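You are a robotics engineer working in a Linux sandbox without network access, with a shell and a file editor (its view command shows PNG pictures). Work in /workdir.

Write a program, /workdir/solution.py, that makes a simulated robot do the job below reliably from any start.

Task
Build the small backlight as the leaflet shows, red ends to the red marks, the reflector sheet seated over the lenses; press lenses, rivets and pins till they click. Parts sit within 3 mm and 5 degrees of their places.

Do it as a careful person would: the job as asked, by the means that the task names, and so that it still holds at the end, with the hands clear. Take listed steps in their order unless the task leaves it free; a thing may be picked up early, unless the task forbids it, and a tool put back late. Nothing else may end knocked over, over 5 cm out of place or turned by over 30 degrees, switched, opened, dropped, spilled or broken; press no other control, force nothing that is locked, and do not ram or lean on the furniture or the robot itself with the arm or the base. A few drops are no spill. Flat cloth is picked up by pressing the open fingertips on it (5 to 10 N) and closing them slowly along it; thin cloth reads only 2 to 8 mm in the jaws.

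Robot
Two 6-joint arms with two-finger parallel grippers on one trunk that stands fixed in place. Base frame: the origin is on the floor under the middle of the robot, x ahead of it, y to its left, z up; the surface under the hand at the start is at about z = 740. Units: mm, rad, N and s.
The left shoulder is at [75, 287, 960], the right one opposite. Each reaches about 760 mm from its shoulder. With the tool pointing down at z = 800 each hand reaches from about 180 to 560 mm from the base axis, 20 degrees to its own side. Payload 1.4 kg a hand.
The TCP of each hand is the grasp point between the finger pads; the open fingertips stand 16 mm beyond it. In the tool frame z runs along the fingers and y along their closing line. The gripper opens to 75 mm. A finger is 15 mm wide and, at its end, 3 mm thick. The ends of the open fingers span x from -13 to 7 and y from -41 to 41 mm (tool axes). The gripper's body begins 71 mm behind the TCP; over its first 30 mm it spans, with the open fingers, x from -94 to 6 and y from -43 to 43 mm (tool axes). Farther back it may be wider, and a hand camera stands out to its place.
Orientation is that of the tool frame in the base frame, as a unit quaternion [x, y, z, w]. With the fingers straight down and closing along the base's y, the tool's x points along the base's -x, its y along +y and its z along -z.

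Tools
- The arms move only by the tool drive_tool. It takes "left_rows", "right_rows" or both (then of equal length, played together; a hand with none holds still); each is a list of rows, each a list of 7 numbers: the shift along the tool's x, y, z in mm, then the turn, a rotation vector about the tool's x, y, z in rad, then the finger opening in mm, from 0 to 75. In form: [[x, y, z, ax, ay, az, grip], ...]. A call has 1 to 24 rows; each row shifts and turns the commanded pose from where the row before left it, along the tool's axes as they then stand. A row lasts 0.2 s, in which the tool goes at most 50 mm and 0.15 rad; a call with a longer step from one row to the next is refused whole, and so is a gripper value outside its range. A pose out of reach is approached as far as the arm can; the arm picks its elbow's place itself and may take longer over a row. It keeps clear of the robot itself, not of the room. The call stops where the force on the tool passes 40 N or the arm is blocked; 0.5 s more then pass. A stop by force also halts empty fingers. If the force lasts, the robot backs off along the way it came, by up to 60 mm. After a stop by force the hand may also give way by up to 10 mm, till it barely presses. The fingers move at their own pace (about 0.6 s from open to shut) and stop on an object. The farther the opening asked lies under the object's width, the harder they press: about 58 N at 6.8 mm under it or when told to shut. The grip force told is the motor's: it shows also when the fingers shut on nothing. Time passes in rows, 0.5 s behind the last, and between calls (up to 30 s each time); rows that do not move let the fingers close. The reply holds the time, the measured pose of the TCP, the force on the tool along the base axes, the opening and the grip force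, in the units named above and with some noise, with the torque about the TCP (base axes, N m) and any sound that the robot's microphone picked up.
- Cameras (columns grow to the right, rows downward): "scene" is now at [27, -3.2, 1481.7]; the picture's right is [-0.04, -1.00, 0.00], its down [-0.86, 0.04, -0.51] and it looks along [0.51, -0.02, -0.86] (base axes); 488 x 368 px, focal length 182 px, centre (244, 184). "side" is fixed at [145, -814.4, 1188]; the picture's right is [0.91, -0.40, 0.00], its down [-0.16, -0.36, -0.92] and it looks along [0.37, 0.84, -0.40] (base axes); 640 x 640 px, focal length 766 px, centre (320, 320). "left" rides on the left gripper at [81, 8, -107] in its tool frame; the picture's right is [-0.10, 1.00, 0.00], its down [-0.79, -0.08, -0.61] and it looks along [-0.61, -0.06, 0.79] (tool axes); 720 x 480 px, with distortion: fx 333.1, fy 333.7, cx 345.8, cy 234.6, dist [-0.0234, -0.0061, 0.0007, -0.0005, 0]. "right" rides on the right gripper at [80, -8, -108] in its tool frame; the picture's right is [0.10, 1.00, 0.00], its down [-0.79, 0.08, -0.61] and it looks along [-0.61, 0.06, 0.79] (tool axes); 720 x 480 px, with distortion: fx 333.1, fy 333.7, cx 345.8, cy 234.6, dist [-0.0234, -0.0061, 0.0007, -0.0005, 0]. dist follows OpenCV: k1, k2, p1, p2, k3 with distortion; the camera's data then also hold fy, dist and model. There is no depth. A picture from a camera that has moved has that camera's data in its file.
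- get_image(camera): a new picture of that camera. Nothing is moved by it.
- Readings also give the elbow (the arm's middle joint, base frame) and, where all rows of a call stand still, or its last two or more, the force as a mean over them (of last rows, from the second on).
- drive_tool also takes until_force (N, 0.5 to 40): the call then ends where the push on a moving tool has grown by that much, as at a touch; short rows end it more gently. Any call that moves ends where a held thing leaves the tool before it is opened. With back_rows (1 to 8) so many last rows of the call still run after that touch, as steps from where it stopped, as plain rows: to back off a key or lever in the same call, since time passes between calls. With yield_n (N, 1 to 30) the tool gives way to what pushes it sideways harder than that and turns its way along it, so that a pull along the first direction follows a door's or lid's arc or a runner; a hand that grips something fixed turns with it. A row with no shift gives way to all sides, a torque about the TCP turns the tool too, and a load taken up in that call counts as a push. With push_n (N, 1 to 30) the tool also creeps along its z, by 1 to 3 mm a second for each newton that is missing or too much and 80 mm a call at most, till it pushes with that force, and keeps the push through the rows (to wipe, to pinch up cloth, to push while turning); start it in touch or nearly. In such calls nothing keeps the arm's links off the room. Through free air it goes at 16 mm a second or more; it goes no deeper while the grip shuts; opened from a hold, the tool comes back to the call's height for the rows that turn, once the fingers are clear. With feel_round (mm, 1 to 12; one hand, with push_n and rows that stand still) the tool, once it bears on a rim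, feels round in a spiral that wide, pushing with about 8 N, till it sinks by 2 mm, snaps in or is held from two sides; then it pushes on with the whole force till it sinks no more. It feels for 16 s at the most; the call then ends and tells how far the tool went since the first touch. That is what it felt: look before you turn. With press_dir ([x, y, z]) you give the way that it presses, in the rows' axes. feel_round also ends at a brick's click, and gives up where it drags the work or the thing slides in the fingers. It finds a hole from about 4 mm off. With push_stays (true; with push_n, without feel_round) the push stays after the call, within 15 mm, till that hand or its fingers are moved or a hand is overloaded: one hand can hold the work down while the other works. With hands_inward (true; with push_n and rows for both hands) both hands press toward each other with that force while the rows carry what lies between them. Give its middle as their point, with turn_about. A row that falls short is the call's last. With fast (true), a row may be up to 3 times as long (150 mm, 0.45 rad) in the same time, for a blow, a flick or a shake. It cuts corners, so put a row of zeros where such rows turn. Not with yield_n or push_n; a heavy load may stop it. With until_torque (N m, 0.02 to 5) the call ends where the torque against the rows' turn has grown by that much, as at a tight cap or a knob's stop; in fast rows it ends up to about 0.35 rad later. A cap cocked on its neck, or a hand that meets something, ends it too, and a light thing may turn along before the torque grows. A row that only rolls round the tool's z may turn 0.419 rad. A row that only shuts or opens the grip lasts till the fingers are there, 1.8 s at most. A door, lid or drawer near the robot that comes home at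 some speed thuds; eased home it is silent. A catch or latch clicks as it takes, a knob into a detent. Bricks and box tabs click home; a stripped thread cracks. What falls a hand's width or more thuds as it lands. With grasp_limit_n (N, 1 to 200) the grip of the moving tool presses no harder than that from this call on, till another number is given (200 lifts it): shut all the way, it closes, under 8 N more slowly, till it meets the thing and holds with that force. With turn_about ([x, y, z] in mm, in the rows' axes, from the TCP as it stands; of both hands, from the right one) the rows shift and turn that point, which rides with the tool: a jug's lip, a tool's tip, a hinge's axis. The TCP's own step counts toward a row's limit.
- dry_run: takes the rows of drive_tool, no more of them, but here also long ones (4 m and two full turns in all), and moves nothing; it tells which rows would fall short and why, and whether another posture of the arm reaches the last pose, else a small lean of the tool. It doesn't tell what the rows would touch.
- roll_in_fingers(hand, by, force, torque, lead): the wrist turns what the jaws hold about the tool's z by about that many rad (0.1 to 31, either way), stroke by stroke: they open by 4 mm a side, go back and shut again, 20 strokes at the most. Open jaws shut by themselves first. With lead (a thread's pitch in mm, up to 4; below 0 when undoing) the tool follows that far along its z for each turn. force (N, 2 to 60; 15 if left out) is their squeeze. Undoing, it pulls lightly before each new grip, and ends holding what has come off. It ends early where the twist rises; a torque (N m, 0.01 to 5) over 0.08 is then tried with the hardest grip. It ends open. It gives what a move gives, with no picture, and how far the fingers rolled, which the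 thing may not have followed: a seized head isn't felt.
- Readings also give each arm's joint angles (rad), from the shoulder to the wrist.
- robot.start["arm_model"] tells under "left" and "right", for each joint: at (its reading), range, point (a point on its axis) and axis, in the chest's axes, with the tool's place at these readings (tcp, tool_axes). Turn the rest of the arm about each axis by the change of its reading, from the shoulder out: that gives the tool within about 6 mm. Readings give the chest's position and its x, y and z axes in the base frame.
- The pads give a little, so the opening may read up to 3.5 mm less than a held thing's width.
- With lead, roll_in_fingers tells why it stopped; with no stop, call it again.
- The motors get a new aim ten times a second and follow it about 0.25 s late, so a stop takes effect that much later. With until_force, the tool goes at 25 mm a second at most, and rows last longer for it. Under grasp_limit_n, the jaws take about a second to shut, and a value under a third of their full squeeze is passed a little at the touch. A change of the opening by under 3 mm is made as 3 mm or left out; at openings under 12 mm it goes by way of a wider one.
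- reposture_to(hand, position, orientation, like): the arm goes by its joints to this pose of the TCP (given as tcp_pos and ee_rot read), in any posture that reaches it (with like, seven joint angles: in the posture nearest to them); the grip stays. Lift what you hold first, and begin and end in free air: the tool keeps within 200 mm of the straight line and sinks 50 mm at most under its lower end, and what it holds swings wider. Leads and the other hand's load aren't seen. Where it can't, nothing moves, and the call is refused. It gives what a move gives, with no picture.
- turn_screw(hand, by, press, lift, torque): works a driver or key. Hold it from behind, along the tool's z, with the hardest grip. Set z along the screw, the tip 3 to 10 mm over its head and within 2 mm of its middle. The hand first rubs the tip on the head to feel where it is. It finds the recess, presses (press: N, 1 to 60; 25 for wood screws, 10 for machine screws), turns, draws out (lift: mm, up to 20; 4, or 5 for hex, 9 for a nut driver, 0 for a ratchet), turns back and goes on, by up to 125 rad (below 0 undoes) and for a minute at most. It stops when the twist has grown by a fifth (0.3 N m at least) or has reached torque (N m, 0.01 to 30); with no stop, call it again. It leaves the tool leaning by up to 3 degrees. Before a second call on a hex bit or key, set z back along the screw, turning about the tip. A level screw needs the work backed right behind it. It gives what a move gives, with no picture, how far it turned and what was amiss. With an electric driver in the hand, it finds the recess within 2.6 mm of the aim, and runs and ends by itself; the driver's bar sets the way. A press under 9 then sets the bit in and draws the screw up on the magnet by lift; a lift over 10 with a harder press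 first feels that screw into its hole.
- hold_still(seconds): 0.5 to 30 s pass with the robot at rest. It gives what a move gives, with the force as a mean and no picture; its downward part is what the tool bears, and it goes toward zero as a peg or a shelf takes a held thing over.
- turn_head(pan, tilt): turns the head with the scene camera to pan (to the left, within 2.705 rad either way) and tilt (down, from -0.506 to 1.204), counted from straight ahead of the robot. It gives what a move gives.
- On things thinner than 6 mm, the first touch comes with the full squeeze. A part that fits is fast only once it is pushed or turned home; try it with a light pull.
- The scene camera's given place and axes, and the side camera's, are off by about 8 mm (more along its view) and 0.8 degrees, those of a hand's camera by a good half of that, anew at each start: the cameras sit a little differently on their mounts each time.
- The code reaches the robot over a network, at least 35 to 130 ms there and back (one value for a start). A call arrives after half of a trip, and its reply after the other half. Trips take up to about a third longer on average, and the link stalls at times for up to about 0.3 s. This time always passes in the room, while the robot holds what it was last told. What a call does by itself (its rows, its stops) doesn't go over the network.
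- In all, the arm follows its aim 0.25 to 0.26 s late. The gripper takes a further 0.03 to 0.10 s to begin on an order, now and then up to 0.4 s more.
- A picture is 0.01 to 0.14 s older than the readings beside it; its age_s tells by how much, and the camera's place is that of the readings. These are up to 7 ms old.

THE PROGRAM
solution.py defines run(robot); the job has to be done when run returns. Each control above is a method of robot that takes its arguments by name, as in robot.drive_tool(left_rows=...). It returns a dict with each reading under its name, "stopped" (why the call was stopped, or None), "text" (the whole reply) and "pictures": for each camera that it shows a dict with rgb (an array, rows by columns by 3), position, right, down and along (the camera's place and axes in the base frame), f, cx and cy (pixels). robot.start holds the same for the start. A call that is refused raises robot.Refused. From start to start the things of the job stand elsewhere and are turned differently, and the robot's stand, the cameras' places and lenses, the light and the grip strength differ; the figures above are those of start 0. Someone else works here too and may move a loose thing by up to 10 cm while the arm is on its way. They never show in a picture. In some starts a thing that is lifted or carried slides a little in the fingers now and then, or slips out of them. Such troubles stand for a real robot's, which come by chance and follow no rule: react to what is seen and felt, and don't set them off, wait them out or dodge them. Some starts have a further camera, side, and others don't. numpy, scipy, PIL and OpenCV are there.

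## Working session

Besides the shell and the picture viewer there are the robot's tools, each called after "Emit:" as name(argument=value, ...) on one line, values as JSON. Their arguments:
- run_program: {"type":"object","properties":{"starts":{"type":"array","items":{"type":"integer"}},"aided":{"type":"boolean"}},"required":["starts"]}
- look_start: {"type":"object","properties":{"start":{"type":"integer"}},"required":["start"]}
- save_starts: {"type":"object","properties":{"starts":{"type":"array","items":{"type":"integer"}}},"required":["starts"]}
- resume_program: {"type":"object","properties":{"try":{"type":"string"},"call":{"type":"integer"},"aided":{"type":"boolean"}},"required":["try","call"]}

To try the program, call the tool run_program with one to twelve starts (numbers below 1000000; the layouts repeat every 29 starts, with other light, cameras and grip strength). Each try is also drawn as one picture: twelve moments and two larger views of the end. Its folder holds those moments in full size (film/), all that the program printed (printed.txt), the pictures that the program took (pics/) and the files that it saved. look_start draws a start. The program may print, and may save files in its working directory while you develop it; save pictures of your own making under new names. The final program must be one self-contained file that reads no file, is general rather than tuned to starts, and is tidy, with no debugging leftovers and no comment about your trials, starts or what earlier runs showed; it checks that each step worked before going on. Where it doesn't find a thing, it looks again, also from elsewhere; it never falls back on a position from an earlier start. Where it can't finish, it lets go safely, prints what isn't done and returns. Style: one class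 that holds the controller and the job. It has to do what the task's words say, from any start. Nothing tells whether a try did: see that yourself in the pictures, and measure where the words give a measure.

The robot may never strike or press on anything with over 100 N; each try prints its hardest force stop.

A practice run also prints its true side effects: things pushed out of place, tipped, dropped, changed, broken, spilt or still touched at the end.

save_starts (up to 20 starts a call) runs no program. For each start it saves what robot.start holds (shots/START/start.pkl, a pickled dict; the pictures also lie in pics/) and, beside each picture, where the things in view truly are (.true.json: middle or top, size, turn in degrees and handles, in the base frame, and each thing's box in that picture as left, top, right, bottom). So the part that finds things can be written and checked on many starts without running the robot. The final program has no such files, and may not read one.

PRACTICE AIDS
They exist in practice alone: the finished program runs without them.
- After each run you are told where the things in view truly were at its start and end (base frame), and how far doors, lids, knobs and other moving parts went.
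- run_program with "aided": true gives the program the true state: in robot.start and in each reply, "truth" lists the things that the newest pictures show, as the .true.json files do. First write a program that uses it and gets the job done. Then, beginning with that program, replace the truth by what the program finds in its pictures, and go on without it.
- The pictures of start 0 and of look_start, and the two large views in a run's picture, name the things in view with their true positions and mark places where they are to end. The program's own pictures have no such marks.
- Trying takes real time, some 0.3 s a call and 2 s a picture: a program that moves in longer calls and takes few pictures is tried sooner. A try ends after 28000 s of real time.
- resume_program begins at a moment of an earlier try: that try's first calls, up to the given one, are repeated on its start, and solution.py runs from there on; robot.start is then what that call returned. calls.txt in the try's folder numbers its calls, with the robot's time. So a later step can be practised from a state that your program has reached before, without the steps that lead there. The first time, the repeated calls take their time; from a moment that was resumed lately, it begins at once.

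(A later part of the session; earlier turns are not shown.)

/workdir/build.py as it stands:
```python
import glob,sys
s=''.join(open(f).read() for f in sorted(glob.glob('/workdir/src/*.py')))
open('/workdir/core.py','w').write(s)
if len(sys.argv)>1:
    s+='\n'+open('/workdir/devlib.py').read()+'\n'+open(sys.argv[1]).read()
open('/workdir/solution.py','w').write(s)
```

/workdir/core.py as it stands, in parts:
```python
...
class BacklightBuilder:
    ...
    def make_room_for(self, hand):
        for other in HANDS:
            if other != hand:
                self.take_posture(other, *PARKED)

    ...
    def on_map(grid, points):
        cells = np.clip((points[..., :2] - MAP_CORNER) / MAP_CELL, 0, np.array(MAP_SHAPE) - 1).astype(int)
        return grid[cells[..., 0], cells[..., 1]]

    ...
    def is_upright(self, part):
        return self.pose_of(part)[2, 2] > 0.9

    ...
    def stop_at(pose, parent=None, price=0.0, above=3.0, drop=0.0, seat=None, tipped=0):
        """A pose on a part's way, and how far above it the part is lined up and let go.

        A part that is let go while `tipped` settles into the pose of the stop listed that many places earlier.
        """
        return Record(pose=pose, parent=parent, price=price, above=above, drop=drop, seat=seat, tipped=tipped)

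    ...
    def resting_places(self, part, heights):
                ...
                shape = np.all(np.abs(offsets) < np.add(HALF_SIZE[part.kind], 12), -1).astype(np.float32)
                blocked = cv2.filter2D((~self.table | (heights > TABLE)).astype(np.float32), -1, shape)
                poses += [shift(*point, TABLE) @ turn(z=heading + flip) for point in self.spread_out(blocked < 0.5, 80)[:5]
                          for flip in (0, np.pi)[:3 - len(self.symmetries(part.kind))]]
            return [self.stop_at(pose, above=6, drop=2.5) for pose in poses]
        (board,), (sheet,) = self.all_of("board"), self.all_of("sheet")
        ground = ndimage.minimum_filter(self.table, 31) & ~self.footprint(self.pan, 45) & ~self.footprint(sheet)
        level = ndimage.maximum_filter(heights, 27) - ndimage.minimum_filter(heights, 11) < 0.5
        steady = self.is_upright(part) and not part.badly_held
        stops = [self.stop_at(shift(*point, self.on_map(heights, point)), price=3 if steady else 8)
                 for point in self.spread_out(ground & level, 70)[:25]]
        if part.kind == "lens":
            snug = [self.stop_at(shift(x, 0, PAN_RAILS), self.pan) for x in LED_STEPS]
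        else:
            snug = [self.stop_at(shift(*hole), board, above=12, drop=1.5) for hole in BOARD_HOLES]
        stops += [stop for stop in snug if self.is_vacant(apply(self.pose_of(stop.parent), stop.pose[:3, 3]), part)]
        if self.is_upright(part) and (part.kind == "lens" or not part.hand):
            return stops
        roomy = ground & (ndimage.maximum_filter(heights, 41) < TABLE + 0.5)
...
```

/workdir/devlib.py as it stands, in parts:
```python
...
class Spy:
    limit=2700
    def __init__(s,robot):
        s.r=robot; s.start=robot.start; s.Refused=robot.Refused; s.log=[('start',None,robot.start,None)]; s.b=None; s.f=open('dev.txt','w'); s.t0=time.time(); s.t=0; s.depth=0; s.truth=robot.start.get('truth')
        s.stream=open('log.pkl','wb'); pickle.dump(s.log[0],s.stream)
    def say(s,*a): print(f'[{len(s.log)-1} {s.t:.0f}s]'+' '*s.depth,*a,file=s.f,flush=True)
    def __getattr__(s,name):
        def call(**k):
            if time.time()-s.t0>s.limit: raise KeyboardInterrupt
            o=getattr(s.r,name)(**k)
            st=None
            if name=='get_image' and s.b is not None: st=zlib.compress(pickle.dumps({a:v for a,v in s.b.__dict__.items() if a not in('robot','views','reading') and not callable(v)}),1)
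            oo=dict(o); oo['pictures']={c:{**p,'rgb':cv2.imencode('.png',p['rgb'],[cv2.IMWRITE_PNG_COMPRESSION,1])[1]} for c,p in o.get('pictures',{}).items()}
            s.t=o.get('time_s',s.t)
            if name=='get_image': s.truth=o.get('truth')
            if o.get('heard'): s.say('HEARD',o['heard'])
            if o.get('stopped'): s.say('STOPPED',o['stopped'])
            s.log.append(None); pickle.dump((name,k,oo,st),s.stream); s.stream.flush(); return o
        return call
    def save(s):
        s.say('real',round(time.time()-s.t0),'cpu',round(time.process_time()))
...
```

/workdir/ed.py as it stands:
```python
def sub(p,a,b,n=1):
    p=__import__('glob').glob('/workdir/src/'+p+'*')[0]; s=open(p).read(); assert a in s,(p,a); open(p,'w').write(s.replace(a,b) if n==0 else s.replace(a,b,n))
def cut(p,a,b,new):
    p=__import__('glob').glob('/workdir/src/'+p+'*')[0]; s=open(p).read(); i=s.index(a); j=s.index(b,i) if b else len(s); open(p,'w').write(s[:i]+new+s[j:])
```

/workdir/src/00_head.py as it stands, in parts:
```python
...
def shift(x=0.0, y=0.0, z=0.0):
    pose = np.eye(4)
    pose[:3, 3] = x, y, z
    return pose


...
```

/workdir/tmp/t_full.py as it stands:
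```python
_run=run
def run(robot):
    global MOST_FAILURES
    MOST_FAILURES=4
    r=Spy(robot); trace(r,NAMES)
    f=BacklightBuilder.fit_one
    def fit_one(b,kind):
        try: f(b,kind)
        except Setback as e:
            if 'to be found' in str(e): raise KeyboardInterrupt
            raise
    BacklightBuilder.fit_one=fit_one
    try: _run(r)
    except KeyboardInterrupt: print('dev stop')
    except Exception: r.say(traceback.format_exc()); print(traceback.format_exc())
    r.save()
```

```bash
cd /workdir; cat src/50_find.py src/55_look.py
```

```text
    # ----------------------------------------------- finding the large things

    def top_view(self, view, image, height):
        """An image of a view drawn on the map, as if all in it lay at this height."""
        return self.sample(image, self.project(view, np.dstack([MAP_CELLS, np.full(MAP_SHAPE, height)])))

    @staticmethod
    def materials(view):
        """For each material, an image that is 1 where the picture has its colour; the table shows the colour cast."""
        red, green, blue = np.moveaxis(np.log(cv2.GaussianBlur(view.rgb, (0, 0), 0.7) + 10), -1, 0)
        greenish = (2 * green - red - blue > 0.28) & (np.abs(red - blue) < 0.4)
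        cast = (np.median((red - blue)[greenish]) + 0.03) / 2 if greenish.mean() > 0.02 else 0
        red, blue = red - cast, blue + cast
        table = (green - red > 0.1) & (green - blue > 0.08)
        light = green - (np.median(green[table]) if table.mean() > 0.01 else 4.8)
        plain = (np.abs(red - blue - 0.06) < 0.25) & ~table
        found = {"table": table, "white": plain & (light > 0.45), "grey": plain & (light <= 0.45),
                 "black": light < np.where(plain, -0.15, -0.7),
                 "wood": (red - green > 0.05) & (green - blue > 0.22),
                 "red": np.clip(5 * (red - green - np.abs(green - blue) - 0.12), 0, 1)}
        return {name: mask.astype(np.float32) for name, mask in {**found, "light": ~found["black"]}.items()}

    def shows_sheet(self, view, sheet):
        """Whether the picture is evenly white where the sheet should be; the pan has holes at the same places."""
        pixels = self.project(view, apply(self.pose_of(sheet), self.body("sheet") * [0.93, 0.85, 0.8]))
        free, white, light = (self.sample(image, pixels) for image in (view.free, self.materials(view)["white"], view.rgb[..., 1]))
        return np.sum(free * white * (light > 0.7 * np.percentile(light * free, 95))) >= 0.6 * free.sum()

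    def shows_reversed(self, view, strip):
        """Whether the picture has a strip's red end where its white end should be."""
        pixels = self.project(view, apply(self.pose_of(strip), [RED_BAND, RED_BAND * [-1, 1, 1]]))
        materials = self.materials(view)
        redness = self.sample(view.free * (2 * materials["red"] - materials["white"]), pixels).mean(1)
        return redness[1] > redness[0] + 0.6

    def cover(self, view, things, margin):
        """1 where the picture shows one of these things or is within `margin` pixels of one."""
        covered = np.zeros(view.rgb.shape[:2], np.float32)
        for thing in things:
            points = apply(self.pose_of(thing), self.body(thing.kind))
            points = points[apply(inverse(view.camera), points)[:, 2] > 20]
            if len(points):
                cv2.fillConvexPoly(covered, cv2.convexHull(self.project(view, points).round().astype(np.int32)), 1)
        return ndimage.maximum_filter(covered, 2 * margin + 1)

    def overview(self):
        """The head's picture of the table, with both arms out of the way."""
        self.make_room_for(None)
        view = optics_of(self.robot.get_image(camera="scene")["pictures"]["scene"])
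        view.camera, view.free = self.head_error @ view.camera, np.ones(view.rgb.shape[:2], np.float32)
        green = ndimage.binary_opening(self.top_view(view, self.materials(view)["table"], TABLE) > 0.5, iterations=8)
        if not green.any():
            raise Setback("the table is not in sight")
        hull = cv2.convexHull(np.argwhere(green)[:, ::-1].astype(np.int32))
        self.table = cv2.fillConvexPoly(np.zeros(MAP_SHAPE, np.uint8), hull, 1) > 0
        return view

    def map_fixtures(self, view):
        """Whatever else hides the table, as the leaflet does, is taken to stand tall; the next tables hold low things."""
        explained = self.materials(view)["table"] + self.cover(view, self.things, 4)
        hidden = ndimage.binary_opening(self.table & (self.top_view(view, explained, TABLE) < 0.5), np.ones((25, 25)))
        rise = ndimage.maximum_filter1d(np.minimum(4 * MAP_CELL * np.cumsum(hidden, 0), 500), 21, 1)
        neighbours = ~ndimage.maximum_filter(self.table, 41) & self.table.any(1, keepdims=True)
        self.fixtures = np.maximum(TABLE_AND_STAND, TABLE + np.maximum(rise, 80 * neighbours)).astype(np.float32)

    def locate(self, view, kind):
        """Rough poses that a large thing may have in the overview, the likeliest first; its red end is at -x."""
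        material, height, gaps = LOOKS[kind]
        materials = self.materials(view)
        fill, red = (self.top_view(view, materials[name], TABLE + height) for name in (material, "red"))
        fill = ndimage.uniform_filter(ndimage.grey_closing(np.maximum(fill, red), gaps), 3)[::2, ::2]
        offsets = np.moveaxis(np.mgrid[-58:59, -58:59], 0, -1) * 2 * MAP_CELL
        headings, merits = np.arange(0, 180, 2) * DEG, []
        for heading in headings:
            outside = (np.abs(offsets @ turn(z=heading)[:2, :2]) - HALF_SIZE[kind]).max(-1)
            inner, ring = outside < 0, (outside >= 0) & (outside < 16)
            merits.append(cv2.filter2D(fill, -1, inner / inner.sum() - ring / ring.sum()) * self.table[::2, ::2])
        merits, poses = np.array(merits), []
        while merits.max() > 0.35 and len(poses) < 3:
            k, row, column = np.unravel_index(merits.argmax(), merits.shape)
            pose = shift(*MAP_CELLS[2 * row, 2 * column], TABLE) @ turn(z=headings[k])
            local = (MAP_CELLS - pose[:2, 3]) @ pose[:2, :2]
            near = np.all(np.abs(local) < np.add(HALF_SIZE[kind], 8), -1)
            poses.append(pose @ turn(z=np.pi * (np.sum(red * near * local[..., 0]) > 0)))
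            merits[:, near[::2, ::2]] = 0
        return poses

    # ------------------------------------------------ finding the round parts

    @staticmethod
    def lying(kind, heading, tilt):
        """The pose of a round part that is tilted on level ground, with its middle over the origin."""
        pose = turn(y=tilt * DEG) @ shift(z=-MIDDLE[kind])
        section = np.insert(PROFILES[kind], 1, 0, axis=1)
        return turn(z=heading * DEG) @ shift(z=-apply(pose, section)[:, 2].min()) @ pose

    def postures(self, kind):
        """The ways in which a round part can rest, the upright one first."""
        return [self.lying(kind, heading, tilt) for tilt in TILTS[kind] for heading in range(0, 360, 15 if tilt % 180 else 360)]

    def blobs(self, view, allowed, any_colour=False):
        """The pixels of the small spots that stand out from their ground."""
        materials = self.materials(view)
        layers = np.dstack([view.free * allowed, materials["black"] + materials["white"] + materials["grey"]])
        allowed, plain = np.moveaxis(cv2.blur(self.top_view(view, layers.clip(0, 1), TABLE + 12), (4, 4)), -1, 0)
        colour = self.top_view(view, view.rgb, TABLE + 12).astype(np.uint8)
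        contrast = np.log(colour + np.float32(10)) - np.log(cv2.medianBlur(colour, 23) + np.float32(10))
        on_sheet = self.footprint(*self.all_of("sheet"), -20)
        tint = 6 * (contrast[..., 1] - contrast[..., 2]) * on_sheet
        contrast = length(cv2.GaussianBlur(np.dstack([contrast, tint]), (0, 0), 2))
        down, mixed, across = (ndimage.gaussian_filter(contrast, 1.5, order=(2 - k, k)) for k in range(3))
        round_one = down * across - mixed ** 2 > 0.12 * (down + across) ** 2
        merit = contrast * round_one * (any_colour | on_sheet | (plain > 0.5)) * (allowed > 0.9) * self.table * (self.fixtures == TABLE)
        cells = MAP_CELLS[(merit > 0.22) & (merit == ndimage.maximum_filter(merit, 9))]
        return self.project(view, np.insert(cells, 2, TABLE + 12, axis=1))

    def specks(self, view):
        """The points at which the overview shows a small spot on the table, the most isolated first."""
        bare = ndimage.uniform_filter(self.top_view(view, self.materials(view)["table"], TABLE + 12), 25)
        spots = self.blobs(view, 1 - self.cover(view, self.things, 1), any_colour=True)
        points = np.reshape([self.point_at(view, pixel, TABLE + 12) for pixel in spots], (-1, 3))
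        shares = self.on_map(bare, points)
        return points[np.argsort(-shares)][:np.sum(shares > 0.78)]

    def lens_spots(self, view, around, within):
        """The pixels near a point at which a lens may lie on a large thing; it hardly stands out there."""
        trays = np.any([self.footprint(thing) for thing in self.all_of(*TRAYS)], 0)
        for cell in MAP_CELLS[::12, ::12][(trays & (length(MAP_CELLS - around[:2]) < within))[::12, ::12]]:
            pose = shift(*cell, TABLE + PAN_RAILS)
            aside, merit = self.search_outline(view, "lens", pose, 14 * self.scale_at(view, pose))
            if merit > 0.55:
                yield self.project(view, apply(pose, MIDDLE["lens"] * UP)) + aside

    @staticmethod
    def scale_at(view, pose):
        """Pixels to the millimetre."""
        return view.focal[0] / length((pose - view.camera)[:3, 3])

    def levels_under(self, view, pixel, ground):
        """The heights of the level surfaces on which a round part may rest that shows at this pixel."""
        levels = TABLE + np.array([0, PAN_RAILS, BOARD_TOP, BOARD_BARS])
        points = self.point_at(view, np.tile(pixel, (len(levels), 1)), levels + 9)
        heights = self.on_map(ground, points[:, None] + 0.7 * self.body("lens"))
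        return levels[np.mean(np.abs(heights - levels[:, None]) < 0.5, 1) > 0.15]

    def best_posture(self, views, pixel, level, kinds, materials):
        """Which of these parts in which posture looks most like what shows near a pixel of the first view."""
        offers, view = [], views[0]
        for kind in kinds:
            sunk = [shift(z=-9)] * int(kind != "lens" and level > TABLE)
            for number, posture in enumerate(self.postures(kind) + sunk):
                height = apply(posture, MIDDLE[kind] * UP)[2]
                pose = shift(*self.point_at(view, pixel, level + height)[0] - height * UP) @ posture
                aside, merit = self.search_outline(view, kind, pose, 8 * self.scale_at(view, pose))
                pose = shift(*self.point_at(view, pixel + aside, level + height)[0] - height * UP) @ posture
                merits = [self.search_outline(other, kind, pose, 3 * self.scale_at(other, pose))[1] for other in views[1:]]
                core = self.project(view, apply(pose, MIDDLE[kind] * UP + CORE * (1 + (kind == "lens") * (1 - UP))))
                right_colour = sum(self.sample(materials[name], core).mean() for name in SHOWING[kind].never) < 0.2
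                offers.append(Record(kind=kind, pose=pose, middle=apply(pose, MIDDLE[kind] * UP),
                                     merit=np.mean([merit] + merits) * right_colour + SHOWING[kind].start * (number == 0)))
        return max(offers, key=lambda offer: offer.merit)
    # --------------------------------------------------------------- looking

    def track(self, view, thing, least=3):
        return self.track_outline(view, thing) if thing.kind in PROFILES else self.track_marks(view, thing, least)

    def is_landmark(self, view, thing):
        if thing.hand or (thing.seat and thing.kind in PROFILES) or not thing.examined:
            return False
        if thing.kind in MARKS:
            return True
        pixels = self.project(view, apply(self.pose_of(thing), self.body(thing.kind)))
        return self.sample(view.free, pixels).min() > 0.9 and np.ptp(pixels[:, 0]) > 15

    def look(self, hand, wanted=None, least=3):
        """Takes a picture and learns from the known things in it; notes on each whether it was seen."""
        view = self.photo(hand)
        for thing in self.things:
            thing.seen = thing is not wanted and self.is_landmark(view, thing) and self.track(view, thing)
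        if wanted:
            wanted.seen = self.track(view, wanted, least)
            wanted.seen |= any(sheet.seen and sheet.parent is wanted for sheet in self.all_of("sheet"))
        if wanted and not wanted.seen:
            state, covariance = self.state, self.covariance.copy()
            self.loosen(wanted, 3 * ON_THE_LEVEL)
            wanted.seen = self.track(view, wanted, max(least, 4))
            wanted.seen &= wanted.kind in MARKS or length((self.state - state)[wanted.index[:2]]) < 8
            if not wanted.seen:
                self.state, self.covariance = state, covariance
                self.place_camera(view)
        return view

    def calibrate_camera(self, hand):
        view = optics_of(self.robot.start["pictures"][hand])
        view.hand, view.opening = hand, self.arms[hand].width
        for outward in (-30, 0, -15, None):
            if self.calibrate_mount([view]):
                return
            if outward is None:
                raise Setback(f"the {hand} camera does not see its fingers")
            self.make_room_for(hand)
            self.take_posture(hand, outward, 330, 900, -10)
            view = self.photo(hand)

    def inspect(self, thing, hands=HANDS):
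        """Makes sure of a thing by a look from above; tells whether that worked."""
        least = 4 if thing.seat else {"pan": 6, "board": 7, "sheet": 12}.get(thing.kind, 5)
        middle = MARKS[thing.kind][:, :3].mean(0) if thing.kind in MARKS else MIDDLE[thing.kind] * UP
        for distance, twist, lean in VIEWPOINTS:
            hand = self.aim_at(apply(self.pose_of(thing), middle), distance, hands, twist, lean)
            view = self.look(hand, thing, least - (thing.examined or twist < 0))
            if thing.seen and thing.kind == "strip" and self.shows_reversed(view, thing):
                thing.rest = thing.rest @ turn(z=np.pi)
            if thing.seen:
                break
        thing.examined = thing.seen
        return thing.seen

    def find_large(self, thing, view):
        """Finds a large thing anew, beginning with this overview."""
        for pan in (0.5, -0.2, None):
            others = [self.pose_of(other) for other in self.all_of(thing.kind) if other is not thing]
            covered = thing is self.pan and any(sheet.seat for sheet in self.all_of("sheet"))
            for pose in self.locate(view, "sheet" if covered else thing.kind):
                if all(length((pose - other)[:2, 3]) > 20 for other in others):
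                    mirrored = covered and pose[:3, 0] @ self.pose_of(thing)[:3, 0] < 0
                    self.lay_down(thing, pose @ turn(z=np.pi * mirrored))
                    if self.inspect(thing):
                        return pose
            if pan is None:
                raise Setback(f"the {thing.kind} is not to be found")
            self.read(self.robot.turn_head(pan=pan, tilt=1.0))
            view = self.overview()

    def lay_down(self, thing, pose):
        """Notes that a large thing lies about there, on whatever is under it."""
        above = [other for other in self.things if other.kind in PROFILES or any(k is thing for k in self.chain(other))]
        points = apply(pose, self.body(thing.kind) * [0.8, 0.6, 1])
        ground = self.on_map(self.height_map(without=above) - self.fixtures, points) + TABLE - points[:, 2]
        height = max(ground.max(), 0) * (thing.kind in HANDLING)
        self.put(thing, shift(z=0.7 * height) @ pose, np.array([20, 20, 0, 0, 0, 7]) + 0.6 * height * ANY_WAY)
        thing.examined, thing.seat = False, None

    def learn_arm(self, hand):
        """Looks at the nearest large things in several postures, which shows the filter the arm's errors."""
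        things = sorted(self.all_of(*TRAYS),
                        key=lambda thing: length(self.pose_of(thing)[:3, 3] - SHOULDER[hand]))
        for k, distance, twist, lean in ((0, 200, 50, 0), (0, 220, -50, 0), (0, 180, 0, 35), (1, 220, 0, 25)):
            self.aim_at(self.pose_of(things[k])[:3, 3], distance, [hand], twist, lean)
            self.look(hand)

    def lacking(self):
        return [kind for kind in PROFILES if len(self.all_of(kind)) < len(SEATS[kind])]

    def is_vacant(self, point, but=None):
        return all(length((apply(self.pose_of(part), MIDDLE[part.kind] * UP) - point)[:2]) > 12
                   for part in self.all_of(*PROFILES) if part is not but)

    def sightings(self, views, around, within):
        """What looks like round parts that aren't known yet, in the first of these views and at or near a point.

        Only a part that was dropped lies in the pan or on the sheet, and it takes two views to tell it there.
        """
        view, materials = views[0], self.materials(views[0])
        ground = self.height_map(without=self.all_of(*PROFILES)) - self.fixtures + TABLE
        thorough = self.setbacks and len(views) > 1
        allowed = 1 - self.cover(view, [t for t in self.things if t.kind not in (MARKS if thorough else ["board"])], 1)
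        spots = [(pixel, PROFILES) for pixel in [*self.blobs(view, allowed), *[self.project(view, around)] * (len(views) > 1)]]
        if thorough and "lens" in self.lacking():
            spots += [(pixel, ["lens"]) for pixel in self.lens_spots(view, around, within)]
        for pixel, kinds in spots:
            point, kinds = self.point_at(view, pixel, TABLE + 12)[0], [kind for kind in self.lacking() if kind in kinds]
            sight = view.camera[:3, 3] - point
            if kinds and length((point - around)[:2]) < within and sight[2] > 0.22 * length(sight):
                for level in self.levels_under(view, pixel, ground):
                    found = self.best_posture(views, pixel, level, kinds, materials)
                    if found.merit > 0.5 and self.is_vacant(found.middle):
                        yield found

    def examine(self, point):
        """Looks at a spot from two sides and takes note of the round parts there."""
        side = (-1) ** self.failures
        hand = self.aim_at(point, 210, twist=-45 * side, lean=10)
        views = [self.look(hand), self.look(self.aim_at(point, 210, [hand], twist=60 * side, lean=30))]
        within = 115 if self.setbacks else 80
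        offers = [*self.sightings(views, point, within), *self.sightings(views[::-1], point, within)]
        for found in sorted(offers, key=lambda found: -found.merit):
            if found.merit < 0.58 or found.kind not in self.lacking() or not self.is_vacant(found.middle):
                continue
            part = self.add_thing(found.kind, found.pose, 3 * ON_THE_LEVEL)
            for view in views:
                self.turn_to(view)
                part.examined |= self.track_outline(view, part)
            if not part.examined:
                self.forget(part)

    def follow_hints(self, points, kinds, examined):
        """Examines those points that are new, as long as parts of these kinds are lacking."""
        for point in points:
            known = [self.pose_of(part)[:3, 3] for part in self.all_of(*PROFILES) if not part.parent]
            if set(kinds) & set(self.lacking()) and all(length((point - spot)[:2]) > 18 for spot in examined + known):
                self.examine(point)
                examined.append(point)

    def search(self, kinds):
        """Looks over the table till all parts of these kinds are known: from the head, then from ever closer."""
        hints = list(self.specks(self.overview()))
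        if self.setbacks:
            hints += [apply(self.pose_of(tray), (x, 0, 6)) for tray in self.all_of(*TRAYS) for x in (-95, 0, 95)]
            hints = sorted(hints + [np.r_[self.last_loss, TABLE + 12]], key=lambda hint: length(hint[:2] - self.last_loss))
        self.follow_hints(hints, kinds, [])
        trays = self.all_of("pan", "sheet")
        inside = np.any([self.footprint(tray, 12) for tray in trays], 0)
        wanted = ndimage.minimum_filter(self.table & (self.fixtures == TABLE), 25) & (MAP_REACH < 740) & ~inside
        for distance, twist in ((380, 0), (280, 30 * (-1) ** self.failures)):
            unseen, examined = wanted, []
            while unseen.any() and set(kinds) & set(self.lacking()):
                gain = ndimage.uniform_filter(unseen * 1.0, 120) * unseen / (100 + length(MAP_CELLS - self.last_loss))
                point = np.r_[MAP_CELLS.reshape(-1, 2)[gain.argmax()], TABLE]
                view = self.look(self.aim_at(point, distance, twist=twist, lean=10))
                free, covered = (self.top_view(view, image, TABLE + 8) > 0.5 for image in (view.free, self.cover(view, trays, 1)))
                shown = ndimage.minimum_filter(free, 15) & ~covered
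                away = length(MAP_CELLS - point[:2])
                unseen = ndimage.binary_opening(unseen & ~(shown & (away < 0.7 * distance)) & (away > 60), iterations=3)
                hints = sorted(self.sightings([view], point, 350), key=lambda hint: -hint.merit)
                self.follow_hints([hint.middle for hint in hints], kinds, examined)

    def survey(self):
        """Finds all things of the job."""
        for hand in HANDS:
            self.calibrate_camera(hand)
            self.arms[hand].grip = 20.0
        view = self.overview()
        for kind in TRAYS:
            self.add_thing(kind, (self.locate(view, kind) + [np.eye(4)])[0], ANY_WAY)
        self.pan, sheet, board = self.things
        self.map_fixtures(view)
        rough = self.find_large(self.pan, view)
        self.head_error = shift(*(self.pose_of(self.pan) - rough)[:2, 3])
        view.camera = self.head_error @ view.camera
        self.find_large(sheet, view)
        self.learn_arm("left")
        self.find_large(board, view)
        self.map_fixtures(view)
        for kind, places in (("strip", STRIP_RESTS), ("lens", LENS_POSTS)):
            for place in places:
                self.add_thing(kind, shift(*place), 0.3 * ON_THE_LEVEL, board).examined = True
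        self.learn_arm("right")
        self.search(list(PROFILES))
```

```bash
cd /workdir; cat > tmp/e90.py <<'E'
from ed import *
sub('45','''        steady = self.is_upright(part) and not part.badly_held
        stops = [self.stop_at(shift(*point, self.on_map(heights, point)), price=3 if steady else 8)
''','''        prices = (3 if self.is_upright(part) and not part.badly_held else 8) + 3 * ~ndimage.minimum_filter(self.table, 61)
        stops = [self.stop_at(shift(*point, self.on_map(heights, point)), price=self.on_map(prices, point))
''')
sub('60','''        self.make_room_for(None)

''','''        self.make_room_for(None)
''') if 0 else None
E
PYTHONPATH=. python3 tmp/e90.py; sed -i 's/limit=2700/limit=3600/' devlib.py; python3 build.py tmp/t_full.py; cp -r src src_046; cat sm.sh
```

```text
#!/bin/bash
# sm.sh RUN [pattern]: key events
grep -a "${2:-pick\|deliver\|load\|grip (0\|EXC\|HEARD\|STOP\|let_go\|+ pin\|search\|real}" runs/$1/dev.txt | tr -s ' ' | cut -c1-${3:-120}
```

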